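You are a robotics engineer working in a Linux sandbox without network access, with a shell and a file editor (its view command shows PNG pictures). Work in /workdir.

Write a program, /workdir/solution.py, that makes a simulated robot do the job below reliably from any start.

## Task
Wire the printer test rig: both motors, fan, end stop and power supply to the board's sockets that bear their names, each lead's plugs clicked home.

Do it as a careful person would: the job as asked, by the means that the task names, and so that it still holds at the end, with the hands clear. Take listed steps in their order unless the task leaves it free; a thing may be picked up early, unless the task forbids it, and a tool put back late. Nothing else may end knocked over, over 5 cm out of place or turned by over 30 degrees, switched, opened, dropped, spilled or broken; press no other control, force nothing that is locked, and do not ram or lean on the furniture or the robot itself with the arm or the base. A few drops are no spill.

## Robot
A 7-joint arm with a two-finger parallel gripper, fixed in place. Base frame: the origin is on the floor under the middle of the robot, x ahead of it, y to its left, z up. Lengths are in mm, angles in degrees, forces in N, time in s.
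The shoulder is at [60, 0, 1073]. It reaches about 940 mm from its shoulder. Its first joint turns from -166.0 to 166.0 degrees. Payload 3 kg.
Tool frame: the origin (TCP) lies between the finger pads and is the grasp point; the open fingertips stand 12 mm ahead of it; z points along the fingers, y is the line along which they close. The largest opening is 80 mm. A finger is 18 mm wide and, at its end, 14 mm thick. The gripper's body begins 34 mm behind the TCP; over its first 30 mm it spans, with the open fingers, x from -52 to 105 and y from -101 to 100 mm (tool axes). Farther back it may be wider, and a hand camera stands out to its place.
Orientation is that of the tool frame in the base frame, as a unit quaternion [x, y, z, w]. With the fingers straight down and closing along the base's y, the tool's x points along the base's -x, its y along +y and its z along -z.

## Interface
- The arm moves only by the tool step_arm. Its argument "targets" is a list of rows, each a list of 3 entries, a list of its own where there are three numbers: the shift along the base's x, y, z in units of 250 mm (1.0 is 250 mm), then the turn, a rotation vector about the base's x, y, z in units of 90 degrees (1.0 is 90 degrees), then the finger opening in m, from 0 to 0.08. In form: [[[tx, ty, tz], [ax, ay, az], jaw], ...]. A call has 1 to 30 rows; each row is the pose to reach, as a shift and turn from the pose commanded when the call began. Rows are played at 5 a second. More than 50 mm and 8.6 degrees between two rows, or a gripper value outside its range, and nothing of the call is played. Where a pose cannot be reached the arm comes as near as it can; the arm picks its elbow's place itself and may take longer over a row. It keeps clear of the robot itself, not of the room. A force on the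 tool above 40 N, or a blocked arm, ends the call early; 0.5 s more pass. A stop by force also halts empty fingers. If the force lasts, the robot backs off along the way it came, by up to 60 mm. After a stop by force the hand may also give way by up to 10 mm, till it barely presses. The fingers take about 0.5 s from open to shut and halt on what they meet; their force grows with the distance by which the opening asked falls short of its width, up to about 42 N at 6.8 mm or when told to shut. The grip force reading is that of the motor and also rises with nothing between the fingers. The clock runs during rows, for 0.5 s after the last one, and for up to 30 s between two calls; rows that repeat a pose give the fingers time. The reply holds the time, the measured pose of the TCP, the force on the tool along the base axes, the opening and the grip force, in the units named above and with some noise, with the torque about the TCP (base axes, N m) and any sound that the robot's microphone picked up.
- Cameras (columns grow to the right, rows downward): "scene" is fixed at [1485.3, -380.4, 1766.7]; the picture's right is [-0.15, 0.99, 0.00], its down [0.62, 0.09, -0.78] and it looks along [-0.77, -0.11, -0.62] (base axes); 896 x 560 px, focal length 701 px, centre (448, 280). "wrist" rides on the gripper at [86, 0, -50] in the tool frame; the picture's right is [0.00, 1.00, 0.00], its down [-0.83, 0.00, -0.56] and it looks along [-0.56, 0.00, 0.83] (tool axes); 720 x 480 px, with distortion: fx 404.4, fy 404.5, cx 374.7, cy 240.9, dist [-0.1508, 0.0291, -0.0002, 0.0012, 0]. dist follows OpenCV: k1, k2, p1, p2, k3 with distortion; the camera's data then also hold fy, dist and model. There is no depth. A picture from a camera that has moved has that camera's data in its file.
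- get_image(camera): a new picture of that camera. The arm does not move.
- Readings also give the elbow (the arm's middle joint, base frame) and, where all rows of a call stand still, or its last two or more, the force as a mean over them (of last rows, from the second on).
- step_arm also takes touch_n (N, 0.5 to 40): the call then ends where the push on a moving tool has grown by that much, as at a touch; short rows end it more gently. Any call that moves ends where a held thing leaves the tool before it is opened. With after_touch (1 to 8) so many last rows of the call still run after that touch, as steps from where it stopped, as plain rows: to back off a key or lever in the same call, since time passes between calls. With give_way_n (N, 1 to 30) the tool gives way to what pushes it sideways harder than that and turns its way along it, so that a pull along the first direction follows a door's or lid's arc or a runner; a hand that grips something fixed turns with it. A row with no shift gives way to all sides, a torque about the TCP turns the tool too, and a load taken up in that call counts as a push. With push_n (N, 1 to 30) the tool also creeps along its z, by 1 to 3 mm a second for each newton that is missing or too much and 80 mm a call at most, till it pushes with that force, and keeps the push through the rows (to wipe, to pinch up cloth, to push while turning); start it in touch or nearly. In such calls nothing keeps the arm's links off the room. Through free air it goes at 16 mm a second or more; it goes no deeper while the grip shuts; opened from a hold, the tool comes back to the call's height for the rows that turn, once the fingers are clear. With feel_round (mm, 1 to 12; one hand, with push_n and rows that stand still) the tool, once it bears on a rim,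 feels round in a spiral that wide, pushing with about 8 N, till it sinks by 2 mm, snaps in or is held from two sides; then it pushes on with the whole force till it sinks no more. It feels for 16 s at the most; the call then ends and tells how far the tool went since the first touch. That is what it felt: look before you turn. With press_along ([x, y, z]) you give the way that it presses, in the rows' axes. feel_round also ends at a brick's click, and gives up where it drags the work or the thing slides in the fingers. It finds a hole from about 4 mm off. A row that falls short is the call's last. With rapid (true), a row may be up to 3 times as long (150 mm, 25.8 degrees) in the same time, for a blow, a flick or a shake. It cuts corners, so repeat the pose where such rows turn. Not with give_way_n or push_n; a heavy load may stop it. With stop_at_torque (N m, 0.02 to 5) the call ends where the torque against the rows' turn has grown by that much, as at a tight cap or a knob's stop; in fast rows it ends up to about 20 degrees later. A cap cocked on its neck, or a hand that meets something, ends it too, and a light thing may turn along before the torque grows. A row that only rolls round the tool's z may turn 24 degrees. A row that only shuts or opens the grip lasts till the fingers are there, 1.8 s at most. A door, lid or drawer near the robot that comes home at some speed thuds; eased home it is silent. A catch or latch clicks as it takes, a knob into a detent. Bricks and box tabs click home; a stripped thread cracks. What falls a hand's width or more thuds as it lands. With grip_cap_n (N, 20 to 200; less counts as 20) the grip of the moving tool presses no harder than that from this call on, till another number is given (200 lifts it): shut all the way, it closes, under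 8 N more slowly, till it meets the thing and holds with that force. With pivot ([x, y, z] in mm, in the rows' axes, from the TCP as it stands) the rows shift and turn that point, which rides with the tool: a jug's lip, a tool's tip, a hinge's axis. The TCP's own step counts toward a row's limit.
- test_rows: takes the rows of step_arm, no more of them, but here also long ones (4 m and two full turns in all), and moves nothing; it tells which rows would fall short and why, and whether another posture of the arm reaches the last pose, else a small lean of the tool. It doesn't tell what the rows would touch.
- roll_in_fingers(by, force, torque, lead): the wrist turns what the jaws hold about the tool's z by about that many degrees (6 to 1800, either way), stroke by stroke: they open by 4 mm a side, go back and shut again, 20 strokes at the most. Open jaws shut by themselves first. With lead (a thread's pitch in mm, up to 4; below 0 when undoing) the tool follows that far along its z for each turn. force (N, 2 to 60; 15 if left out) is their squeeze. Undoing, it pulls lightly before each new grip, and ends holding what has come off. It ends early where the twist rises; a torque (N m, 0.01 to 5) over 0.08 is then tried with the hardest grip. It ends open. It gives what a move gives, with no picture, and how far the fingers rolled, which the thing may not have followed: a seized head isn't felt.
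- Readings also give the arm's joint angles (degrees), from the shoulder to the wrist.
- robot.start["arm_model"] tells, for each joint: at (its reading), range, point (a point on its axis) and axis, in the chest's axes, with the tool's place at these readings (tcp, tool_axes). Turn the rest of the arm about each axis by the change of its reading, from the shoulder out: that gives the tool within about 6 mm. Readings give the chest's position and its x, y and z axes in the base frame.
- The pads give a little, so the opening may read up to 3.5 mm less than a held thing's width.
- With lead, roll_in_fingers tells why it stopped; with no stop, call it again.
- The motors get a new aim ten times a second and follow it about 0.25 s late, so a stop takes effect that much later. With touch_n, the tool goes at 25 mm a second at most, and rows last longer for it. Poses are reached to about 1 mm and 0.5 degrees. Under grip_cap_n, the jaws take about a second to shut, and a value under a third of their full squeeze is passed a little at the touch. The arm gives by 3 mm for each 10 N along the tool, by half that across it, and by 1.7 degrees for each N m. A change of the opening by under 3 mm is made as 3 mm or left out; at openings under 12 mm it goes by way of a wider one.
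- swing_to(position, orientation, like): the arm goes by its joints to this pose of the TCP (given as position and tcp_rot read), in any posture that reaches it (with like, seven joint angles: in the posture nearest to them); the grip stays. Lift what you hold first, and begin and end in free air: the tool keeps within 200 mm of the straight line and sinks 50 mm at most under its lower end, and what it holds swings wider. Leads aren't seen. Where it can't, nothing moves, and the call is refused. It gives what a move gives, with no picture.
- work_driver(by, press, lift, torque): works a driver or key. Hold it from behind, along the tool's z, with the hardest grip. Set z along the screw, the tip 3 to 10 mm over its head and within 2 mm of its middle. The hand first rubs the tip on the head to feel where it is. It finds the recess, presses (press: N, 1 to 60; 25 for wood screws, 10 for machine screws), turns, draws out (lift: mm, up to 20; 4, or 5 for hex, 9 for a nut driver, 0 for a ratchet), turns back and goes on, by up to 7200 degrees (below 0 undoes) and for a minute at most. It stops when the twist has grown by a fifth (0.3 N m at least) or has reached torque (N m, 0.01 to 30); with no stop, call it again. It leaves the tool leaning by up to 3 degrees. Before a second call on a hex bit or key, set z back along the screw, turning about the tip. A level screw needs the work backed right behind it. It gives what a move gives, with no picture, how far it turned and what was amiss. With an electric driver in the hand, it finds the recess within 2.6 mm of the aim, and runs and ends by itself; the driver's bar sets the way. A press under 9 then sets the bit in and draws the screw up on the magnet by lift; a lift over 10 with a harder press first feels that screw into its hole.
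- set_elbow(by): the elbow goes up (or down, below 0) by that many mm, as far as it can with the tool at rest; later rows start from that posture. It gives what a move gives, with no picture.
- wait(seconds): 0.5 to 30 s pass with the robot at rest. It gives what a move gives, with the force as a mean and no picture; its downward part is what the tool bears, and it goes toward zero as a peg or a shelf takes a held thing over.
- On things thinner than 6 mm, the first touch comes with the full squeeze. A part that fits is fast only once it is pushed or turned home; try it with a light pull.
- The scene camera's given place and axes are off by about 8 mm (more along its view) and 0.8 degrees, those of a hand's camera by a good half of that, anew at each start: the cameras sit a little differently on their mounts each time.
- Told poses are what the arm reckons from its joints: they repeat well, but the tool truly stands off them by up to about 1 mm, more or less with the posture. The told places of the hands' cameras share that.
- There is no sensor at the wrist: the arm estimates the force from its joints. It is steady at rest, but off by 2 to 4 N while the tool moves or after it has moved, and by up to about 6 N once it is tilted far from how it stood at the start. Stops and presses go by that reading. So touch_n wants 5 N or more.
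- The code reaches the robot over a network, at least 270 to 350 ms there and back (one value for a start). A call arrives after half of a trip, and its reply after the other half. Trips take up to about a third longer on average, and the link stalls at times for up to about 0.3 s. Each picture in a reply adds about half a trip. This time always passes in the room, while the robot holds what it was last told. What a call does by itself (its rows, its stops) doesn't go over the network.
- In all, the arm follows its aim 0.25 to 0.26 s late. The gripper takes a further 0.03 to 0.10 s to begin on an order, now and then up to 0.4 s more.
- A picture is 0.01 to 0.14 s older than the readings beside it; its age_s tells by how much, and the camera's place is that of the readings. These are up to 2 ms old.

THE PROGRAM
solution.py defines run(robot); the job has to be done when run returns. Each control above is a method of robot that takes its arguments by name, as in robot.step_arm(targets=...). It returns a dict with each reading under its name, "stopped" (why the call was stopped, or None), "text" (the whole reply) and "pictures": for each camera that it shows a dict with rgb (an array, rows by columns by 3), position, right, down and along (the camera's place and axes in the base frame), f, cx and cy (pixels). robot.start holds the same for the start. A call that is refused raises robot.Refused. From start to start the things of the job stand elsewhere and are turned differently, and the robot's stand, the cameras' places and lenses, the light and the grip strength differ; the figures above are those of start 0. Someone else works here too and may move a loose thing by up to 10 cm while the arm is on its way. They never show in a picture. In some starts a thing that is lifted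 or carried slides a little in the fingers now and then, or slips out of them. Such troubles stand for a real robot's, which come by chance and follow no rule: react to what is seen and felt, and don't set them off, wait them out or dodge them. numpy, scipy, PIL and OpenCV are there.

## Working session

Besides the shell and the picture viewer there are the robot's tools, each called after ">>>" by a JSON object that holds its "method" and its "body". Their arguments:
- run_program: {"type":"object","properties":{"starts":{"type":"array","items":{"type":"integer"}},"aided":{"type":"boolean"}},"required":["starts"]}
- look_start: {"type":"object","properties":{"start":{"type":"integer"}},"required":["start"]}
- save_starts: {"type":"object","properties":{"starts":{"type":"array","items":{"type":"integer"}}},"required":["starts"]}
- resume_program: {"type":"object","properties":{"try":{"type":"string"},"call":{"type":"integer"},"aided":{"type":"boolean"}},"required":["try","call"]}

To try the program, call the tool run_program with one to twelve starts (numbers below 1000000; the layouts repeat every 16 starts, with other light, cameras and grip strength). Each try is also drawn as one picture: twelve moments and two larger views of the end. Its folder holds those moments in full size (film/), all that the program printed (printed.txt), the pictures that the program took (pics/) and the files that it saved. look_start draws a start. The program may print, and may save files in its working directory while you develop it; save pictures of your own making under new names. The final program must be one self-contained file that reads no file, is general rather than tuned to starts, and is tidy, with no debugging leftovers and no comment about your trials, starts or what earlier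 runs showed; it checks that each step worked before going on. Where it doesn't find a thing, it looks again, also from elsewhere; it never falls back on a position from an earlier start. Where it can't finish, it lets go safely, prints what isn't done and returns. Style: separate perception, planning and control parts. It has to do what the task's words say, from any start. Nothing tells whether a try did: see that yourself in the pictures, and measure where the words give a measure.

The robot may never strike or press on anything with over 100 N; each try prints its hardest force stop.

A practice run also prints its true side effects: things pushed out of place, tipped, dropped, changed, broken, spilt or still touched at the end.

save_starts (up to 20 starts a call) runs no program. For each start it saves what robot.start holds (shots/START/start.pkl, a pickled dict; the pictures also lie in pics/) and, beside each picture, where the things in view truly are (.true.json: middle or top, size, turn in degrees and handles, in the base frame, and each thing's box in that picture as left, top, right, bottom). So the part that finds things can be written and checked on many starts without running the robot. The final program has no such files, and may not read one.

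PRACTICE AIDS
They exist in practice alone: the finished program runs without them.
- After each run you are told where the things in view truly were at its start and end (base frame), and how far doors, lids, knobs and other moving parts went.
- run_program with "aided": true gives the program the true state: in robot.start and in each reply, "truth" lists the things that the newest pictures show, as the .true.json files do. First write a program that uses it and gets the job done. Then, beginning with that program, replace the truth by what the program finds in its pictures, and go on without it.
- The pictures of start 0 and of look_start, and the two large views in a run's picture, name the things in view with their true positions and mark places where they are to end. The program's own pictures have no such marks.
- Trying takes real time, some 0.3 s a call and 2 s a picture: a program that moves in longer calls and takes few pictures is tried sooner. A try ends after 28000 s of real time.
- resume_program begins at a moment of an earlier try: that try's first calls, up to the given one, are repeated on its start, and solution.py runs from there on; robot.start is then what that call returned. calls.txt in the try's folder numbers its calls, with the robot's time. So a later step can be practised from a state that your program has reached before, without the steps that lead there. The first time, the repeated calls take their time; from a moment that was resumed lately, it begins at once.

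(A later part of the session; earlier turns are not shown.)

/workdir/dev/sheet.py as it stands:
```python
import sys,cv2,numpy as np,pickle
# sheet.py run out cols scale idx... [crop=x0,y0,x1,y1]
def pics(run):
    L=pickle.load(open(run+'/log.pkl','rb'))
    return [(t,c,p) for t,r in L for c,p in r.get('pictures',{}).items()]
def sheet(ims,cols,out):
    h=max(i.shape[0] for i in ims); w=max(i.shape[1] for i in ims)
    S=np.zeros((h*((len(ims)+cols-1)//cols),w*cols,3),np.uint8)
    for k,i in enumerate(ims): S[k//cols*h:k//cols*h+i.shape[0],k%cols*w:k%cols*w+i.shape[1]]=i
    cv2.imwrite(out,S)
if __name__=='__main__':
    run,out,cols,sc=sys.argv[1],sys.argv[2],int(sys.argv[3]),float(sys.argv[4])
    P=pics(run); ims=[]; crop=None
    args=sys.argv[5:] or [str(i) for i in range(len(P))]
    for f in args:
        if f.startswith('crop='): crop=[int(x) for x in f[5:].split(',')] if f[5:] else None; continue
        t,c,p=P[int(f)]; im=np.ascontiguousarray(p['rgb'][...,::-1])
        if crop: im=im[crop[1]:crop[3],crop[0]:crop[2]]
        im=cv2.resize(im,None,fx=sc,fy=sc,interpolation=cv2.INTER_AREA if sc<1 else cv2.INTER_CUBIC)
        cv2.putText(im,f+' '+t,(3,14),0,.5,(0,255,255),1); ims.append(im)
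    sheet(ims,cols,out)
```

```bash
cd /workdir && cat src/e_job.py dev/hook.py dev/mk.sh dev/lib.py dev/sh.py
```

```text
class Setback(Exception):
    """A step didn't work; the job may go on with another try."""


class Job:
    def __init__(self, robot):
        self.arm = Arm(robot)
        model = robot.start['arm_model']
        self.plan = Planner(np.add(robot.start['chest position'], model['point'][1]))
        self.mount, self.gains = Pose(), np.ones(3)
        self.load = np.zeros((0, 3))            # points of the plug in the hand

    # ---- moving and looking

    def go(self, *waypoints, mm=45.0, **options):
        poses, last = [], self.arm.aim
        for pose in waypoints:
            if norm(pose.p - last.p) + norm(pose.R - last.R) > 0.01:
                poses += self.plan.between(last, pose, mm)
            last = pose
        return self.arm.follow(poses, **options)

    def travel(self, goal, least=0.0, **options):
        """Goes there over whatever stands between, and no lower than least on the way."""
        points = np.concatenate([hand_points(max(self.arm.width, options.get('jaw', 0))), self.load])
        if not self.go(*self.plan.way(self.arm.aim, goal, points, least), **options):
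            raise Setback('the arm was stopped on its way')

    def view(self):
        arm = self.arm
        return View(arm.picture(), arm.frame, self.mount, self.gains, (arm.pose, arm.width))

    def look(self, target, distance=250):
        """Three views of a place, side by side."""
        middle = self.plan.view(target, distance)
        poses = sorted((middle + Y * side for side in (-75, 0, 75)), key=lambda pose: norm(pose.p - self.arm.aim.p))
        if norm(poses[0].p - middle.p) < 1:
            poses = [poses[1], poses[0], poses[2]]
        views = []
        for pose in poses:
            self.travel(pose, least=pose.p[2], jaw=80)
            views.append(self.view())
        return views

    # ---- the rig

    def find_rig(self):
        arm, plan = self.arm, self.plan
        shoulder = plan.shoulder
        lookouts = [Pose(hand_turn(yaw), turn(Z, yaw) @ [reach, 0, BENCH_HEIGHT + 370])
                    for reach in (520, 420) for yaw in (0, -35, 35, -70, 70)]
        for lookout in [None] + lookouts:
            if lookout:
                self.go(lookout)
            guess = spot_rig(View(arm.picture() if lookout else arm.robot.start['pictures']['wrist']))
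            if guess is None:
                continue
            self.work_in(rig_pose(*guess), shoulder)
            pictures = []
            for yaw, lean, y in ((-55, 0, -20), (0, -22, 0), (55, 0, 20), (0, 15, 50), (0, 15, -50)):
                self.travel(plan.view((35, y, 30), 270, yaw, lean), jaw=80, rest=1)
                pictures.append(arm.picture())
            survey = survey_rig(pictures, guess)
            if survey:
                frame, self.mount, self.gains = survey
                return self.work_in(frame, shoulder)
            self.work_in(Pose(), shoulder)
        raise Setback('the rig was not found')

    def work_in(self, frame, shoulder):
        self.arm.work_in(frame)
        self.plan.shoulder = frame.inv(shoulder)

    # ---- one plug

    def pick(self, lead, places):
        """Picks a loose plug of the lead; gives its pose in the tool frame."""
        arm, plan = self.arm, self.plan
        for place in places:
            views = self.look(place)
            plugs = find_plugs(views, lead, plan.plugged)
            if plugs:
                break
        else:
            raise Setback('no plug was found')
        options = [(plan.grasp(s.pose, leads_near(views, s.pose)), s.pose) for s in plugs]
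        options = [option for option in options if option[0]]
        if not options:
            raise Setback('no plug can be gripped')
        grasp, plug = min(options, key=lambda option: option[0].cost)
        self.travel(grasp.pose + grasp.pose.R[:, 2] * -50, least=120, jaw=60)
        views.append(self.view())
        seen = refine_plug(views, lead, plug)
        if seen.score < 0.5:
            raise Setback('the plug has moved')
        grasp = plan.grasp_with(seen.pose, grasp.pose.R, grasp.width, grasp.opening, np.zeros((0, 3))) or grasp
        self.go(grasp.pose + grasp.pose.R[:, 2] * -20, mm=15, jaw=grasp.opening)
        self.go(grasp.pose, mm=5, touch_n=8)
        arm.follow([], jaw=0, rest=2, grip_cap_n=20)
        self.load = grasp.held(plug_points(lead))
        self.go(arm.aim + Z * 30, mm=20)
        return self.measure(lead, grasp.held, 2.0)

    def measure(self, lead, expected, doubt):
        arm = self.arm
        if arm.width < 8:
            raise Setback('the plug is not in the hand')
        seen = find_held(self.view(), arm.pose, lead, expected, arm.width, doubt)
        self.load = seen.pose(plug_points(lead))
        return seen.pose

    def stand_up(self, lead, held, near, tether=None, trail=False):
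        arm, plan = self.arm, self.plan
        plans = plan.stand_up_plans(lead, held, near, tether)
        if not plans:
            raise Setback('the plug can not be stood up')
        _, wall, poses, stood = plans[0]
        above = poses[0] + Z * 20
        if trail:
            self.lower_lead(above, np.array([20, np.sign(wall.point[1]) * 270, 0]))
        self.travel(above, mm=30)
        self.go(poses[0], mm=5, touch_n=8)
        arm.follow(poses[1:-1])
        self.go(poses[-1], poses[-1] + Z * 20, mm=10)
        return self.measure(lead, stood, 1.5)

    def lower_lead(self, goal, spot):
        """Lifts the lead by the plug in the hand, sets its other plug down at the spot and goes on to the goal."""
        arm = self.arm
        back = (goal.p - spot) * [1, 1, 0]
        low = Pose(goal.R, spot + back / norm(back) * 20 + Z * 205)
        top = Pose(goal.R, [*low.p[:2], 320])
        self.go(arm.aim + Z * max(0, 320 - arm.aim.p[2]), top, mm=35, rest=5)
        self.go(low, mm=18)
        angles = np.linspace(0, np.pi / 2, 15)[1:]
        way = goal.p - low.p
        arm.follow([low + way * [np.sin(a), np.sin(a), 1 - np.cos(a)] for a in angles])

    def insert(self, lead, held, socket, spot=None):
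        arm, plan = self.arm, self.plan
        homes = plan.insertions(held, socket)
        if not homes:
            raise Setback('the socket can not be reached with that grip')
        arm.follow([], jaw=0, grip_cap_n=200)
        if spot is not None:
            self.lower_lead(homes[0] + Z * 25, np.array(spot, float))
        self.travel(homes[0] + Z * 20, mm=30)
        held = self.measure(lead, held, 1.0)
        home = (plan.insertions(held, socket) or homes)[0]
        since = len(arm.heard)
        for dx in (0, 2.2, -2.2, 4.4, -4.4):
            self.go(home + [dx, 0, 9.5], mm=5)
            self.go(home + [dx, 0, 3], mm=2, rest=2)
            if arm.pose.p[2] - home.p[2] < 5.8 or arm.force[2] < 10:
                self.go(home + [dx, 0, -5], mm=2, rest=2)
                if arm.has_heard('snap', since):
                    break
            self.go(home + [dx, 0, 9.5], mm=5)
        else:
            raise Setback('the plug did not click home')
        arm.follow([Pose(arm.aim.R, arm.pose.p)])
        arm.follow([], jaw=arm.width + 4.5, rest=1)
        self.load = np.zeros((0, 3))
        plan.plugged.add(socket)
        self.go(arm.aim + arm.aim.R[:, 2] * -25, mm=12)
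        self.go(arm.aim + Z * 90, mm=30)

    def wire(self, lead, first, second, side, spot):
        top = {name: np.array(SOCKETS[name].top, float) for name in (first, second)}
        held = self.pick(lead, [(40, side * 300, 0), (40, side * 420, 0), (40, -side * 300, 0)])
        held = self.stand_up(lead, held, np.array([0, side * 150, 0]), trail=side < 0)
        self.insert(lead, held, first, spot)
        held = self.pick(lead, [spot])
        if not READY[0] <= stand_angle(held) <= READY[1]:
            held = self.stand_up(lead, held, (top[second] + self.arm.aim.p) / 2, top[first])
        self.insert(lead, held, second)


def run(robot):
    job = Job(robot)
    job.find_rig()
    red, green, yellow, white, blue = LEADS
    for lead, side, spot in ((red, 1, (85, 140, 41)), (green, 1, (85, 140, 41)), (yellow, -1, (0, 235, 0)),
                             (blue, -1, (0, -235, 0)), (white, -1, (-10, -215, 0))):
        job.wire(lead, lead.board, lead.device, side, spot)


# ---------------- development hook
import pickle,time,traceback
np.set_printoptions(precision=1,suppress=True,linewidth=220)
DBG={}; LOG=[]; G={}
def _truth(col=''):
    out=[]; F=G['job'].arm.frame
    for t in G.get('truth') or []:
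        if t['name'].endswith('plug') and t['name'].startswith(col):
            y=np.radians(t['yaw']); ti=np.radians(t['tilt']); a=np.array([np.sin(y)*np.sin(ti),-np.cos(y)*np.sin(ti),-np.cos(ti)])
            out.append((F.inv(np.array(t['centre'])+[0,0,.3])-F.R.T@a*.5,F.R.T@a,t))
    return out
def _now(): return f"[{G['n']}|{G['job'].arm.reply['time_s']:.0f}]"
class _R:
    def __init__(s,r): s.r=r; s.start=r.start
    def __getattr__(s,k):
        f=getattr(s.r,k)
        def g(**kw):
            r=f(**kw); G['n']+=1
            if k=='get_image':
                G['truth']=r.get('truth'); j=G.get('job'); p=dict(r['pictures'][kw['camera']])
                p['rgb']=cv2.imencode('.png',p['rgb'])[1]
                LOG.append(dict(pic=p,cam=kw['camera'],n=G['n'],step=G.get('step'),truth=G['truth'],tool=(j.arm.pose.R,j.arm.pose.p),width=j.arm.width,frame=(j.arm.frame.R,j.arm.frame.p),mount=(j.mount.R,j.mount.p),gains=j.gains,plugged=set(j.plan.plugged)))
            elif k=='step_arm':
                a=G['job'].arm; P=a.frame.inv(r['position']); st=r['stopped']; h=r.get('heard')
                if st or h or G.get('step','').startswith('insert') and 'mean force' in r and abs(r['mean force'][2])>4:
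                    print(f"     [{G['n']}]",P,'F',a.frame.R.T@np.array(r.get('mean force',r['ft_force'])),'w',r['width'],r['grip_force'],(st or '')[:70],h or '')
            return r
        return g
def _wrap(cls,name,after=None):
    f=getattr(cls,name) if cls else globals()[name]
    def g(*a,**k):
        old=G.get('step')
        if cls is Job and name!='measure':
            G['step']=name+' '+' '.join(x.colour if isinstance(x,Lead) else x for x in a[1:] if isinstance(x,(Lead,str))); print(_now(),G['step'])
        try: r=f(*a,**k)
        except Setback as e:
            if not hasattr(e,'said'): e.said=1; print(_now(),'  SETBACK',e)
            raise
        finally: G['step']=old
        if after: after(r,*a,**k)
        return r
    if cls: setattr(cls,name,g)
    else: globals()[name]=g
def _P(p): return (p.R,p.p)
def _plugs(r,views,lead,*a):
    LOG[-1].setdefault('plugs',[]).extend((lead.colour,_P(s.pose),s.score) for s in r)
    for s in r:
        m=s.pose(PLUG_MIDDLE); t=min(_truth(lead.colour),key=lambda t:norm(t[0]-m),default=None)
        print(f"   #{len(LOG)-1} plug",m,'dir',round(heading(s.pose.R[:,2])),'dip',round(-np.degrees(np.arcsin(s.pose.R[2,2]))),'roll',round(np.degrees(np.arctan2(abs(s.pose.R[2,0]),abs(s.pose.R[2,1])))),f'sc {s.score:.2f}',*(('err',m-t[0],round(np.degrees(np.arccos(min(1,t[1]@s.pose.R[:,2]))))) if t else ()))
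    if not r: print(f"   #{len(LOG)-1} none; truth",[t[0] for t in _truth(lead.colour)])
def _held(r,view,tool,lead,exp,width,doubt):
    LOG[-1]['held']=(lead.colour,_P(exp),_P(r.pose),doubt,r.score); m=r.pose(PLUG_MIDDLE)
    t=min(_truth(lead.colour),key=lambda t:norm(t[0]-tool.p),default=None)
    print(f"   #{len(LOG)-1} held",m,round(stand_angle(r.pose)),f'sc {r.score:.2f} w {width} exp',exp(PLUG_MIDDLE)[::2],round(stand_angle(exp)),*(('true',tool.inv(t[0]),'tilt',t[2]['tilt'],'vs',round(np.degrees(np.arccos(-(tool@r.pose).R[2,2])))) if t else ()))
def _grasp(g,pl,plug,others):
    print('   grasp',*((hand_angles(g.pose.R),g.pose.p,'open',round(g.opening),'w',g.width,'cost',round(g.cost,1),'others',len(others)) if g else (None,)))
def _walls(r,*a): print('   walls',[(round(float(c),1),w.point.round().tolist(),w.facing) for c,w,*_ in r[:2]])
_init=Job.__init__
def _i(s,r): G['job']=s; _init(s,r)
Job.__init__=_i
for _n in ('pick','stand_up','insert','put_down','unplug','relay','check'):
    if hasattr(Job,_n): _wrap(Job,_n)
_wrap(Job,'find_rig',lambda r,j:print('   rig',j.arm.frame.p,round(heading(j.arm.frame.R[:,0]),2),'mount',j.mount.p,np.round(turn_vector(j.mount.R),2).tolist(),np.round(j.gains,2).tolist()))
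_wrap(None,'find_plugs',_plugs); _wrap(None,'find_held',_held); _wrap(Planner,'grasp',_grasp); _wrap(Planner,'stand_up_plans',_walls)
_run=run
def run(robot):
    G['n']=0; t=time.process_time()
    try: _run(_R(robot))
    except Exception: traceback.print_exc(limit=-2)
    finally:
        _R(robot).get_image(camera='scene')
        pickle.dump(LOG,open('log.pkl','wb')); print('cpu',round(time.process_time()-t),'\n'+'.'*DOTS)
DOTS=0
#!/bin/bash
cd /workdir; if [ "$1" = final ]; then cat src/*.py > solution.py; else cat src/*.py dev/hook.py $1 > solution.py; fi; python3 -c "exec(open('solution.py').read())" && wc -l solution.py
import sys,os,glob,json,pickle,time
sys.path.insert(0,'/workdir/dev')
DBG={}
for _f in sorted(glob.glob('/workdir/src/*.py')): exec(compile(open(_f).read(),_f,'exec'))
from sheet import sheet,pics
np.set_printoptions(precision=2,suppress=True,linewidth=200)
def bgr(v): return np.ascontiguousarray(np.clip(v.rgb,0,255).astype(np.uint8)[...,::-1])
def overlay(v,lead,pose,half=30,size=200,txt=''):
    m=PlugModel(lead); c=v.project(pose(PLUG_MIDDLE)); h=half*v.scale(pose(PLUG_MIDDLE)); k=size/(2*h)
    M=np.array([[k,0,size/2-k*c[0]],[0,k,size/2-k*c[1]]]); im=cv2.warpAffine(bgr(v),M,(size,size),flags=cv2.INTER_CUBIC)
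    for b in (PLUG_BODY,nose_box(lead)):
        q=v.project(pose(corners(b)))@M[:,:2].T+M[:,2]
        for i in range(8):
            for j in (1,2,4):
                if not i&j: cv2.line(im,tuple(np.int32(q[i]*16)),tuple(np.int32(q[i|j]*16)),(255,255,0),1,cv2.LINE_AA,4)
    cv2.putText(im,txt,(2,12),0,.4,(0,255,255)); return im
def load(run):
    run=sorted(glob.glob(f'/workdir/runs/{int(run):03d}_*'))[0]; L=pickle.load(open(run+'/log.pkl','rb'))
    return L
def vw(e):
    p=dict(e['pic']); p['rgb']=cv2.imdecode(p['rgb'],1)
    if e['cam']=='scene': return View(p,Pose(*e['frame']))
    return View(p,Pose(*e['frame']),Pose(*e['mount']),e['gains'],(Pose(*e['tool']),e['width']))
LEAD={l.colour:l for l in LEADS}
# sh.py run cols scale idx...   (h = all held overlays, p = all plug overlays)
from lib import *
L=load(sys.argv[1]); cols=int(sys.argv[2]); sc=float(sys.argv[3]); ims=[]
for a in sys.argv[4:]:
    if a=='h':
        for i,e in enumerate(L):
            if 'held' in e: c,ex,p,d,s=e['held']; ims.append(overlay(vw(e),LEAD[c],Pose(*e['tool'])@Pose(*p),25,int(300*sc),f'{i} {s:.2f} {stand_angle(Pose(*p)):.0f}'))
    elif a=='p':
        for i,e in enumerate(L):
            for c,p,s in e.get('plugs',[]): ims.append(overlay(vw(L[i-1]),LEAD[c],Pose(*p),40,int(300*sc),f'{i} {s:.2f}'))
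    else:
        e=L[int(a)]; v=vw(e); im=bgr(v)
        if e['cam']=='scene':
            c=v.project(np.array([30,0,30.])).astype(int); im=cv2.resize(cv2.getRectSubPix(im,(360,240),(float(c[0]),float(c[1]))),(720,480),interpolation=cv2.INTER_CUBIC)
        im=cv2.resize(im,None,fx=sc,fy=sc,interpolation=cv2.INTER_AREA if sc<1 else cv2.INTER_CUBIC); cv2.putText(im,f"{a} {e['step']}",(3,14),0,.5,(0,255,255)); ims.append(im)
sheet(ims,cols,'/workdir/v/a.png')
```

```bash
cd /workdir && cat src/b1_percept.py src/b3_held.py
```

```text
# ======================================================================================================
# Perception
# ======================================================================================================

BENCH_HEIGHT = 880                              # only where the search for the rig begins


def ramp(value, lo, hi):
    return np.clip((value - lo) / (hi - lo), 0, 1)


class View:
    """A picture with its camera, placed in the working frame."""

    def __init__(self, picture, frame=Pose(), mount=Pose(), gains=(1, 1, 1), hand=None):
        u, _, vt = np.linalg.svd(np.array([picture['right'], picture['down'], picture['along']]).T)
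        self.told = Pose(u @ vt, picture['position'])
        self.pose = frame.inv @ self.told @ mount
        self.focal = np.array([picture['f'], picture.get('fy', picture['f'])])
        self.centre = np.array([picture['cx'], picture['cy']])
        self.dist = np.asarray(picture.get('dist', np.zeros(5)), float)
        self.rgb = np.asarray(picture['rgb'], np.float32) * np.float32(gains)
        self.size = np.array(self.rgb.shape[1::-1])
        self.maps = {}
        self.free = np.ones(self.rgb.shape[:2], np.float32)
        if hand is not None:
            self.hide_fingers(*hand)

    def hide_fingers(self, tool, opening):
        links = [box(-12, 12, opening / 2, opening / 2 + 45, -45, -16) * [1, side, 1] for side in (1, -1)]
        for block in finger_blocks(opening) + links:
            outline = cv2.convexHull(np.int32(self.project(tool(skin(np.sort(block, axis=0), 8)))))
            cv2.fillConvexPoly(self.free, outline, 0)
        self.free = cv2.erode(self.free, np.ones((9, 9), np.uint8))

    def pixels_of(self, local):
        """Where points of the camera's own frame show."""
        x, y = (local[..., k] / np.maximum(local[..., 2], 1.0) for k in (0, 1))
        k1, k2, p1, p2, k3 = self.dist
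        r = np.minimum(x * x + y * y, 2.5)
        gain = 1 + r * (k1 + r * (k2 + r * k3))
        bent = [x * gain + 2 * p1 * x * y + p2 * (r + 2 * x * x), y * gain + p1 * (r + 2 * y * y) + 2 * p2 * x * y]
        return np.stack(bent, -1) * self.focal + self.centre

    def project(self, points):
        return self.pixels_of(self.pose.inv(points))

    def rays(self, pixels):
        matrix = np.array([[self.focal[0], 0, self.centre[0]], [0, self.focal[1], self.centre[1]], [0, 0, 1]])
        flat = cv2.undistortPointsIter(np.asarray(pixels, float).reshape(-1, 1, 2), matrix, self.dist, None, None,
                                       (cv2.TERM_CRITERIA_COUNT, 12, 0))[:, 0]
        rays = np.c_[flat, np.ones(len(flat))] @ self.pose.R.T
        return rays / norm(rays, axis=1, keepdims=True)

    def scale(self, point):
        """Pixels to the millimetre at that point."""
        return self.focal[0] / max(1.0, self.pose.inv(point)[2])

    def shows(self, points, border=5):
        pixels = self.project(points)
        return ((pixels > border) & (pixels < self.size - border)).all(-1)

    @staticmethod
    def read(image, pixels):
        flat = np.float32(pixels).reshape(-1, 2)
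        padded = np.resize(flat, (len(flat) // 1000 + 1, 1000, 2))
        values = cv2.remap(image, padded, None, cv2.INTER_LINEAR).reshape(-1, *image.shape[2:])
        return values[:len(flat)].reshape(pixels.shape[:-1] + image.shape[2:])

    def sample(self, image, points):
        return self.read(image, self.project(points))

    def colour(self, name):
        """How much each pixel looks like that colour, from 0 to 1."""
        if name not in self.maps:
            soft = cv2.GaussianBlur(self.rgb, (0, 0), 0.7)
            hue, _, value = cv2.split(cv2.cvtColor(soft, cv2.COLOR_RGB2HSV))
            vivid = (value - soft.min(2)) / (value + 6)
            light = value / np.median(value)

            def near(middle, half):
                return ramp(abs(wrap(hue - middle)), half + 6, half - 6)

            self.maps = {
                'red': near(358, 17) * ramp(vivid, 0.36, 0.58),
                'yellow': near(46, 14) * ramp(vivid, 0.54, 0.72),
                'green': near(130, 45) * ramp(vivid, 0.2, 0.4),
                'blue': near(220, 28) * ramp(vivid, 0.3, 0.52),
                'white': ramp(vivid, 0.25, 0.15) * ramp(light, 0.55, 0.8),
                'black': ramp(light, 0.5, 0.25) * ramp(vivid, 0.7, 0.45),
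                'board': near(150, 50) * ramp(vivid, 0.1, 0.25) * ramp(light, 1.3, 0.9),
            }
        return self.maps[name]


# ---- the rig

def top_points(block, step, inset=0.0):
    x, y = (np.linspace(lo + inset, hi - inset, max(2, int((hi - lo) / step))) for lo, hi in block.T[:2])
    return np.stack(np.meshgrid(x, y, block[1, 2]), -1).reshape(-1, 3)


def rig_marks():
    """Points of the rig, in groups: the colour that they have and the group's weight."""
    def tops(colour):
        return np.concatenate([top_points(PARTS[n], 9, 1.5) for n, s in SOCKETS.items() if s.colour == colour])

    board = PARTS['board']
    around = top_points(board + [[-16, -16, 0], [16, 16, 0]], 12)
    return [('board', top_points(board, 14, 6), 1.5), ('board', around[box_distance(around, board) > 10], -1.0),
            ('red', tops('red'), 1.0), ('yellow', tops('yellow'), 1.0), ('white', tops('white'), 1.0),
            ('white', top_points(PARTS['supply'], 20, 5), 0.7), ('black', top_points(PARTS['fan'], 12, 5), 0.5)]


RIG_MARKS = rig_marks()


def rig_pose(x, y, z, yaw):
    return Pose(turn(Z, yaw), (x, y, z))


def rig_search(view, around, reach, steps, blur):
    """The best (x, y, z, yaw) of the rig on a grid, and its score."""
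    axes = [middle + np.arange(-half, half + 1e-6, step) for middle, half, step in zip(around, reach, steps)]
    places = np.stack(np.meshgrid(*axes[:3]), -1).reshape(-1, 1, 3)
    sigma = blur * view.scale(around[:3])
    maps = {name: cv2.GaussianBlur(view.colour(name), (0, 0), sigma) for name, _, _ in RIG_MARKS}
    scores = np.array([sum(weight * view.sample(maps[name], places + points @ turn(Z, yaw).T).mean(1)
                           for name, points, weight in RIG_MARKS) for yaw in axes[3]])
    i, j = np.unravel_index(np.argmax(scores), scores.shape)
    return np.r_[places[j, 0], axes[3][i]], scores[i, j]


def spot_rig(view):
    """The rig's rough (x, y, z, yaw) in the base frame from one picture, or None."""
    x, y = np.meshgrid(np.arange(-300, 1100, 5.0), np.arange(-1000, 1000, 5.0))
    plan = view.sample(view.colour('board'), np.stack([x, y, np.full_like(x, BENCH_HEIGHT + 15)], -1))
    plan = cv2.GaussianBlur(plan, (0, 0), 6) - cv2.GaussianBlur(plan, (0, 0), 16)
    found = []
    for _ in range(4):
        k = np.unravel_index(np.argmax(plan), plan.shape)
        guess, _ = rig_search(view, [x[k], y[k], BENCH_HEIGHT, 0], (32, 32, 0, 180), (8, 8, 1, 8), 5)
        found.append(rig_search(view, guess, (9, 9, 20, 6), (3, 3, 10, 2), 2))
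        plan[np.hypot(x - x[k], y - y[k]) < 90] = -1
    guess, score = max(found, key=lambda f: f[1])
    return guess if score > 2.7 else None


def find_mouth(view, name, place, reach):
    """The middle of a socket's mouth near that place, on the level of it, or None."""
    step, socket = 0.25, SOCKETS[name]
    def grid(half):
        return np.meshgrid(*(np.arange(-round(h / step), round(h / step) + 1) * step for h in half), indexing='ij')

    x, y = grid((7, 8.75))
    outside = np.maximum(abs(x) - socket.mouth[0] / 2, abs(y) - socket.mouth[1] / 2)
    template = np.float32(ramp(outside, -0.5, 0.8))
    x, y = grid((7 + reach, 8.75 + reach))
    points = place(np.stack([x, y, np.zeros_like(x)], -1) + socket.top)
    if not view.shows(points).all():
        return None
    mix = {'white': (0.3, 0.4, 0.3), 'red': (1, -0.7, 0), 'yellow': (0.5, 0.5, -0.9)}[socket.colour]
    match = cv2.matchTemplate(view.sample(view.rgb, points) @ np.float32(mix), template, cv2.TM_CCOEFF_NORMED)
    i, j = np.unravel_index(np.argmax(match), match.shape)
    if match[i, j] < 0.72 or not (0 < i < match.shape[0] - 1 and 0 < j < match.shape[1] - 1):
        return None
    shift = [k + (a - c) / (2 * (a - 2 * b + c)) for k, (a, b, c) in ((i, match[i - 1:i + 2, j]), (j, match[i, j - 1:j + 2]))]
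    return place(np.r_[np.array(shift) * step - reach, 0] + socket.top)


def survey_rig(pictures, guess):
    """The rig's frame, the hand camera's error on its mount and its colour gains; None if they don't fit."""
    views = [View(picture) for picture in pictures]
    places = [rig_pose(*rig_search(view, guess, (24, 24, 12, 3), (3, 3, 12, 1.5), 2)[0]) for view in views]
    state = np.r_[guess, np.zeros(6)]
    for reach in (7, 3):
        seen = []
        for view, place in zip(views, places):
            for name, socket in SOCKETS.items():
                mouth = find_mouth(view, name, place, reach)
                if mouth is not None:
                    seen.append((view, socket, view.project(mouth)))
        if len(seen) < 4 * len(views):
            return None

        def misses(s):
            rig, mount = rig_pose(*s[:4]), Pose.of(s[4:])
            return np.concatenate([view.pixels_of((view.told @ mount).inv(rig(socket.top))) - pixel
                                   for view, socket, pixel in seen] + [s[4:7] / 30, s[7:] / 3])

        fit = least_squares(misses, state, loss='soft_l1', f_scale=0.4)
        state = fit.x
        places = [rig_pose(*state[:4])] * len(views)
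        for view in views:
            view.pose = view.told @ Pose.of(state[4:])
    if np.median(abs(fit.fun)) > 0.6:
        return None
    rims = [view.sample(view.rgb, places[0](socket.top + np.array([[-5.8, 0, 0], [5.8, 0, 0]])))
            for view, socket, _ in seen if socket.colour == 'white']
    rims = np.concatenate(rims)
    tint = np.median(rims / rims.mean(1, keepdims=True), 0)
    return places[0], Pose.of(state[4:]), 1 / tint


# ---- a plug between the pads

def held_outline(view, tool, model, held, width):
    """Points on a held plug's outline (tool frame), their outward directions in the picture and their radii."""
    cores = held(model.cores[:3])
    outlines = view.project(tool(cores))
    scale = view.scale(tool(held.p))
    rows = []
    for k, (core, outline) in enumerate(zip(cores, outlines)):
        order = cv2.convexHull(np.float32(outline), returnPoints=False)[:, 0]
        for i, j in zip(order, np.roll(order, -1)):
            edge = outline[j] - outline[i]
            along = np.linspace(0.08, 0.92, int(norm(edge) / 4) + 1)[:, None]
            if len(along) < 2:
                continue
            normal = edge[::-1] * [1, -1] / norm(edge)
            pixels = outline[i] + along * edge + normal * model.radii[k] * scale
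            bare = np.all([outline_distance(pixels, outlines[m]) > (model.radii[m] + 0.4) * scale
                           for m in range(3) if m != k], 0)
            rows += [(*point, *normal, model.radii[k]) for point in (core[i] + along * (core[j] - core[i]))[bare]]
    rows = np.array(rows)
    pinched = (abs(rows[:, 0]) < 9) & (rows[:, 2] < 12)
    half = np.where(pinched, width / 2 - rows[:, 5], np.inf)
    middle = held(PLUG_MIDDLE)[1]
    rows[:, 1] = np.clip(rows[:, 1], middle - half, middle + half)
    return rows[:, :3], rows[:, 3:5], rows[:, 5]


def slipped(held, x, y, z, degrees):
    """A held plug after a shift and a turn about its middle."""
    R = turn(Y, degrees)
    middle = held(PLUG_MIDDLE)
    return Pose(R, middle + [x, y, z] - R @ middle) @ held


def find_held(view, tool, lead, expected, width, doubt):
    """The pose of the plug in the tool frame, which may be off the expected one by about doubt (mm)."""
    model = PlugModel(lead)
    light = np.sqrt(view.rgb + 8)

    def edge_strength(sigma):
        soft = cv2.GaussianBlur(light, (0, 0), sigma)
        slopes = np.dstack([cv2.Sobel(soft, cv2.CV_32F, 1, 0), cv2.Sobel(soft, cv2.CV_32F, 0, 1)]) * sigma / 8

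        def across(pixels, normals):
            return norm(view.read(slopes[..., :3].copy(), pixels) * normals[..., :1]
                        + view.read(slopes[..., 3:].copy(), pixels) * normals[..., 1:], axis=-1)
        return across

    def shown(points, normals, radii):
        local = view.pose.inv(tool(points))
        return view.pixels_of(local) + normals * (radii * view.focal[0] / local[..., 2])[..., None]

    across, colour = edge_strength(1.6), view.colour(lead.colour)
    shifts = np.stack(np.meshgrid(np.arange(-9, 9.1, 1.0), np.arange(-1.5, 1.6, 0.5), np.arange(-9, 9.1, 0.75)), -1)
    shifts = shifts.reshape(-1, 1, 3)
    inside = np.concatenate([skin(box(-5, 5, -3, 3, -17, -3), 5), skin(box(-1, 1, -1, 1, 1, 5), 2)])
    best = []
    for degrees in np.arange(-36, 37, 4):
        held = slipped(expected, 0, 0, 0, degrees)
        points, normals, radii = held_outline(view, tool, model, held, width)
        strength = across(shown(points + shifts, normals, radii), normals)
        score = np.mean(strength / (strength + 0.35), 1) + 0.25 * view.sample(colour, tool(held(inside) + shifts)).mean(1)
        score -= 0.012 * np.log1p((norm(shifts[:, 0], axis=1) ** 2 + (degrees / 4) ** 2) / doubt ** 2)
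        best.append((score.max(), *shifts[np.argmax(score), 0], degrees))
    state = np.array(max(best)[1:])

    across, steps = edge_strength(0.9), np.arange(-3, 3.01, 0.25)
    for _ in range(3):
        held = slipped(expected, *state)
        points, normals, radii = held_outline(view, tool, model, held, width)
        pixels = shown(points, normals, radii)
        strength = across(pixels[:, None] + steps[:, None] * normals[:, None], normals[:, None])
        peak = np.argmax(strength * (1 - 0.03 * steps ** 2), 1)
        height = strength[np.arange(len(peak)), peak]
        weight = (abs(steps[peak]) < 2.9) * height / (height + 0.3)
        edges, own = pixels + steps[peak, None] * normals, held.inv(points)

        def misses(s):
            off = ((shown(slipped(expected, *s)(own), normals, radii) - edges) * normals).sum(1)
            return np.r_[off * weight, s / [doubt, 2, doubt, 4 * doubt] * 0.5]

        fit = least_squares(misses, state, loss='soft_l1', f_scale=0.4)
        state = fit.x
    on_edges = (abs(fit.fun[:-4]) < 0.8 * weight) & (height > 0.15)
    return Sighting(slipped(expected, *state), on_edges.mean())
```

```bash
cd /workdir && cat src/b2_plugs.py; cat runs/012*/printed.txt; ls runs/012*
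```

```text
# ---- loose plugs

Sighting = namedtuple('Sighting', 'pose score')

LOOKALIKES = {colour: [PARTS[n] for n, s in SOCKETS.items() if s.colour == colour] for colour in ('red', 'yellow', 'white')}
LOOKALIKES['red'] += [PARTS['switch board']]
LOOKALIKES['white'] += [PARTS[n] for n in ('supply', 'left motor', 'right motor', 'heat sinks')] + LABELS
LOOKALIKES['green'] = [PARTS['board']] + [PARTS[n] + [[39, -2, 0], [2, 2, 2]] for n in ('left motor', 'right motor')]
LOOKALIKES['blue'] = []


def first_hit(origin, rays, blocks):
    """How far each ray goes till it meets one of the boxes."""
    hit = np.full(len(rays), np.inf)
    for block in blocks:
        t = (block[:, None] - origin) / np.where(rays == 0, 1e-9, rays)
        near, far = t.min(0).max(1), t.max(0).min(1)
        hit = np.minimum(hit, np.where((near < far) & (near > 0), near, np.inf))
    return hit


def blobs(view, colour):
    """Rays to the patches of that colour that have about a plug's size; cords are too thin to count."""
    ahead = view.pose.R[:, 2]
    scale = view.scale(view.pose.p + ahead * (view.pose.p[2] - 20) / max(0.4, -ahead[2]))
    disc = cv2.getStructuringElement(cv2.MORPH_ELLIPSE, (int(3.3 * scale) * 2 + 1,) * 2)
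    mask = cv2.morphologyEx(np.uint8(view.colour(colour) * view.free > 0.5), cv2.MORPH_CLOSE, np.ones((3, 3), np.uint8))
    _, _, stats, middles = cv2.connectedComponentsWithStats(cv2.morphologyEx(mask, cv2.MORPH_OPEN, disc))
    area = stats[:, cv2.CC_STAT_AREA] / scale ** 2
    middles = middles[(area > 50) & (area < 1800)]
    return view.rays(middles) if len(middles) else np.zeros((0, 3))


def plug_places(views, colour):
    """Places above the bench where two views agree on a plug-sized patch of that colour."""
    rays = [blobs(view, colour) for view in views]
    found = []
    for i, j in itertools.combinations(range(len(views)), 2):
        a, b = views[i].pose.p, views[j].pose.p
        for u, v in itertools.product(rays[i], rays[j]):
            s, t = np.linalg.lstsq(np.c_[u, -v], b - a, rcond=None)[0]
            place, gap = (a + s * u + b + t * v) / 2, norm(a + s * u - b - t * v)
            inside = any(box_distance(place, block) < 2.5 for block in LOOKALIKES[colour])
            if gap < 5 and min(s, t) > 60 and -8 < place[2] < 130 and not inside:
                found.append((gap - norm(a - b) / 50, place))
    places = []
    for _, place in sorted(found, key=lambda f: f[0]):
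        if all(norm(place - other) > 11 for other in places):
            places.append(place)
    return places


def outline_distance(pixels, points):
    """About how far each pixel lies outside the convex outline of the points."""
    hull = points[cv2.convexHull(np.float32(points), returnPoints=False)[:, 0]]
    edges = np.roll(hull, -1, 0) - hull
    normals = edges[:, ::-1] * [1, -1] / (norm(edges, axis=1, keepdims=True) + 1e-9)
    return (normals @ pixels.T - (hull * normals).sum(1)[:, None]).max(0)


class PlugModel:
    """A plug as rounded boxes: body, nose, black strain relief and the cord's beginning."""

    def __init__(self, lead):
        parts = [(PLUG_BODY, 1.0), (nose_box(lead) + [[0, 0, -2], [0, 0, 0]], 0.7),
                 (PLUG_RELIEF, 1.5), (box(-1.75, 1.75, -1.75, 1.75, -33, -26), 0.9)]
        self.cores = np.array([corners(block + [[r], [-r]]) for block, r in parts])
        self.radii = np.array([r for _, r in parts])
        self.colour = lead.colour


class Patch:
    """The part of a view round a place, for comparing with a plug's outline."""

    def __init__(self, view, place, model, mm):
        self.view, self.model, self.scale = view, model, view.scale(place)
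        self.soft = max(1.2, mm * self.scale)
        steps = np.arange(-27, 27.1, mm) * self.scale
        pixels = np.stack(np.meshgrid(steps, steps), -1).reshape(-1, 2)
        self.pixels = pixels[norm(pixels, axis=1) < 27.1 * self.scale] + view.project(place)
        rays, origin = view.rays(self.pixels), view.pose.p
        solid = first_hit(origin, rays, PARTS.values())
        alike = first_hit(origin, rays, [block + [[-1], [1]] for block in LOOKALIKES[model.colour]])
        usable = (solid > norm(place - origin) - 6) & ~(np.isfinite(alike) & (alike <= solid))
        self.weight = view.read(view.free, self.pixels) * usable
        self.colour, self.black = (view.read(view.colour(name), self.pixels) for name in (model.colour, 'black'))

    def draw(self, pose, grow=0.0):
        """Where the lead's colour and the black should show."""
        outlines = self.view.project(pose(self.model.cores))
        body, nose, relief, cord = (ramp(outline_distance(self.pixels, points) - (r + grow) * self.scale, self.soft, -self.soft)
                                    for points, r in zip(outlines, self.model.radii))
        solid = np.maximum(body, nose)
        if pose.R[:, 2] @ (pose.p - self.view.pose.p) > 0:
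            return np.maximum(solid * (1 - relief), cord), relief * (1 - cord)
        return np.maximum(solid, cord * (1 - relief)), relief * (1 - solid)

    def misses(self, pose):
        colour, black = self.draw(pose)
        return np.r_[(colour - self.colour) * self.weight, 0.7 * black * (1 - self.black) * self.weight]

    def agreement(self, pose):
        """The share of the plug that is in sight, and how well its outline fits there (1 at best)."""
        inner, wide = self.draw(pose, -0.5)[0], sum(self.draw(pose, 3.0))
        ring = np.clip(wide - sum(self.draw(pose, 0.7)), 0, 1) * self.weight
        seen = inner * self.weight
        return seen.sum() / (inner.sum() + 1), seen @ self.colour / (seen.sum() + 1) - ring @ self.colour / (ring.sum() + 1)


def plug_turns():
    """A coarse spread of the ways that a plug can be turned."""
    for dip, count in ((-30, 12), (0, 18), (25, 16), (50, 12), (75, 6)):
        for yaw, roll in itertools.product(np.arange(count) * 360 / count, (90, 45, 0, -45)):
            yield turn(Z, yaw) @ turn(Y, 90 + dip) @ turn(Z, roll)


PLUG_TURNS = list(plug_turns())


def settle(patches, pose, rounds):
    """The pose near that one whose outline fits the patches best, and what is left of the misfit."""
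    middle = pose(PLUG_MIDDLE)

    def moved(six):
        R = turn(six[3:], 5) @ pose.R
        return Pose(R, middle + six[:3] - R @ PLUG_MIDDLE)

    def misses(six):
        trial = moved(six)
        sunk = min(0.0, trial(corners(PLUG_BODY))[:, 2].min() + 0.5)
        return np.concatenate([patch.misses(trial) for patch in patches] + [[sunk], six * 0.03])

    six, miss = np.zeros(6), misses(np.zeros(6))
    for _ in range(rounds):
        slope = np.array([(misses(six + step) - miss) / 0.15 for step in np.eye(6) * 0.15])
        step = np.linalg.solve(slope @ slope.T + 0.3 * np.eye(6), -slope @ miss)
        tries = [(misses(six + step * k), six + step * k) for k in (2.0, 1.0, 0.4)]
        better, there = min(tries, key=lambda t: t[0] @ t[0])
        if better @ better > miss @ miss - 0.02:
            break
        miss, six = better, there
    return moved(six), miss @ miss


def refine_plug(views, lead, pose):
    """A plug's pose from the views that show it, starting at that pose."""
    model, middle = PlugModel(lead), pose(PLUG_MIDDLE)
    patches = [Patch(view, middle, model, 0.6) for view in views if view.shows(middle)]
    pose, _ = settle(patches, pose, 8)
    fits = [fit for share, fit in (patch.agreement(pose) for patch in patches) if share > 0.5]
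    return Sighting(pose, (np.mean(fits) + min(fits)) / 2 if len(fits) > 1 else 0.0)


def fit_plug(views, lead, place):
    """The plug at about that place, whichever way it is turned."""
    model = PlugModel(lead)
    patches = [Patch(view, place, model, 1.3) for view in views if view.shows(place)]
    poses = [Pose(R, place - R @ (PLUG_MIDDLE + Z)) for R in PLUG_TURNS]
    costs = [sum(norm(patch.misses(pose)) ** 2 for patch in patches) for pose in poses]
    starts = []
    for k in np.argsort(costs):
        if all(norm(poses[k].R[:, 2] - s.R[:, 2]) > 0.6 or abs(poses[k].R[:, 0] @ s.R[:, 0]) < 0.8 for s in starts):
            starts.append(poses[k])
            if len(starts) == 6:
                break
    pose, _ = min((settle(patches, start, 8) for start in starts), key=lambda fit: fit[1])
    return refine_plug(views, lead, pose)


def find_plugs(views, lead, taken=()):
    """The loose plugs of that lead that the views show; those in the sockets named are left out."""
    found = []
    for place in plug_places(views, lead.colour)[:8]:
        known = [seated(name) for name in taken] + [s.pose for s in found]
        if all(norm(place - pose(PLUG_MIDDLE)) > 14 for pose in known) and colour_fill(views, lead.colour, place) > 0.6:
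            sighting = fit_plug(views, lead, place)
            if sighting.score > 0.55:
                found.append(sighting)
    return sorted(found, key=lambda s: -s.score)[:2]


def colour_fill(views, colour, place):
    """How much of that colour the views show round a place."""
    ball = place + corners(box(-2.5, 2.5, -2.5, 2.5, -2.5, 2.5))
    return np.mean([view.sample(view.colour(colour), ball).mean() for view in views
                    if view.sample(view.free, place[None])[0] > 0.5] or [0])


def leads_near(views, plug):
    """Points round a plug, clear of it, that all views show in a lead's colour: cords and other plugs."""
    middle = plug(PLUG_MIDDLE)
    side, up = np.arange(-40, 40, 2.0), np.arange(max(2, middle[2] - 14), middle[2] + 12, 3.0)
    points = np.stack(np.meshgrid(middle[0] + side, middle[1] + side, up), -1).reshape(-1, 3)
    points = points[box_distance(plug.inv(points), box(-8, 8, -5.5, 5.5, -34, 7)) > 3.5]
    for block in PARTS.values():
        points = points[box_distance(points, block) > 1.5]
    views = [view for view in views if view.shows(middle, 30)]
    for view in views:
        own = view.project(plug(corners(box(-8, 8, -5.5, 5.5, -20, 7))))
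        points = points[outline_distance(view.project(points), own) > view.scale(middle)]
    hits = [np.min([view.sample(np.maximum(view.colour(lead.colour), 1 - view.free), points) for view in views], 0)
            for lead in LEADS]
    return points[np.max(hits, 0) > 0.6]
[0|0] find_rig 
   rig [513.9  -3.8 879.8] 0.03 mount [ -4.2   2.5 -10.8] [-0.08, 0.17, 0.35] [1.0099999904632568, 1.0, 0.9900000095367432]
[10|14] pick red
   #7 plug [ 23.8 213.5   5.8] dir 167 dip -1 roll 1 sc 0.93 err [1.1 1.9 0.4] 1
   #7 plug [ 34.3 260.3   5.9] dir 168 dip -1 roll 2 sc 0.93 err [0.5 1.6 0.4] 1
   grasp [-32.6  -0.    0. ] [ 26.7 212.9  13. ] open 33 w 16.0 cost 4.4 others 35
   grasp [-12.3  -0.    0. ] [ 37.2 259.6  13. ] open 27 w 16.0 cost 1.6 others 150
   #9 held [2.9 1.3 7.3] 92 sc 0.84 w 15.4 exp [3.  7.1] 90 true [ 3.4 -0.6  7.1] tilt 90 vs 92
[23|34] stand_up red
   walls [(0.6, [27.0, 133.0, 50.0], 0), (2.3, [7.0, 164.0, 41.0], 90)]
   #10 held [-2.7  1.4 10.2] 31 sc 0.65 w 15.4 exp [-0.7 11.4] 26 true [-2.7 -0.2  9.7] tilt 0 vs 1
[28|45] insert red board FAN
   #11 held [-3.8  1.3 11.5] 31 sc 0.80 w 15.4 exp [-2.7 10.2] 31 true [-2.9 -0.8  9.4] tilt 1 vs 0
     [36] [-8.6 -0.7 48. ] F [0.8 3.6 5.2] w 15.4 30.7  
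     [37] [-8.2 -0.7 42.3] F [-0.7  1.3 10.3] w 15.4 31.0  snap
[41|70] pick red
   #14 plug [113.   94.9  47.6] dir 81 dip 1 roll 3 sc 0.93 err [ 0.8 -0.3  0.1] 173
   grasp [-89.   8.  -0.] [112.6  92.6  52.6] open 29 w 16.0 cost 4.1 others 1199
   #16 held [5.2 1.2 3.6] 95 sc 0.88 w 15.4 exp [2.9 4.9] 93 true [4.5 0.2 2.9] tilt 85 vs 87
[54|88] stand_up red
   walls [(0.6, [91.0, -38.0, 60.0], 0), (1.0, [91.0, 42.0, 60.0], 0)]
   #17 held [ 0.2  1.5 10.8] 25 sc 0.68 w 15.4 exp [2.5 8.5] 26 true [ 1.5 -0.3  9. ] tilt 1 vs 5
[59|101] insert red FAN
   #18 held [ 0.2  0.8 10. ] 31 sc 0.82 w 15.4 exp [ 0.2 10.8] 25 true [ 1.1 -0.8  9.2] tilt 5 vs 6
     [64] [  58.4 -104.6   48.1] F [-1.2  2.8  8.1] w 15.4 18.6  
     [65] [  58.9 -104.7   42.6] F [-3.3  3.7 13.6] w 15.4 18.4  snap
     [69] [  46.  -105.   154.1] F [ 0.4  1.2 -0.6] w 19.3 0.0  pop
[69|118] pick green
   #21 plug [ 25.6 311.5   4.9] dir 153 dip 0 roll 1 sc 0.94 err [ 0.9  0.9 -0.6] 0
   #21 plug [ 47.4 354.4   4.6] dir 153 dip -1 roll 1 sc 0.93 err [ 1.7  1.9 -0.9] 1
   grasp [-27.  -0.   0.] [ 28.3 310.1  13. ] open 26 w 16.0 cost 1.6 others 141
   grasp [-26.8  -0.    0. ] [ 50.1 353.1  13. ] open 26 w 16.0 cost 1.7 others 246
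   #23 held [3.6 1.4 6.8] 92 sc 0.81 w 15.4 exp [3. 8.] 90 true [ 3.9 -0.8  5.8] tilt 90 vs 91
[82|135] stand_up green
   walls [(0.6, [27.0, 133.0, 50.0], 0), (2.3, [7.0, 164.0, 41.0], 90)]
   #24 held [-1.7  1.3  9.7] 31 sc 0.59 w 15.4 exp [ 0.2 11. ] 26 true [-1.9 -0.4  9.5] tilt 2 vs 1
[87|146] insert green board Y MOTOR
[87|146]   SETBACK the socket can not be reached with that grip
Traceback (most recent call last):
  File "solution.py", line 1187, in g
    try: r=f(*a,**k)
           ~^^^^^^^^
  File "solution.py", line 1108, in insert
    raise Setback('the socket can not be reached with that grip')
<run_path>.Setback: the socket can not be reached with that grip
cpu 18 

calls.txt
film
film.png
log.pkl
pics
printed.txt
solution.py
```

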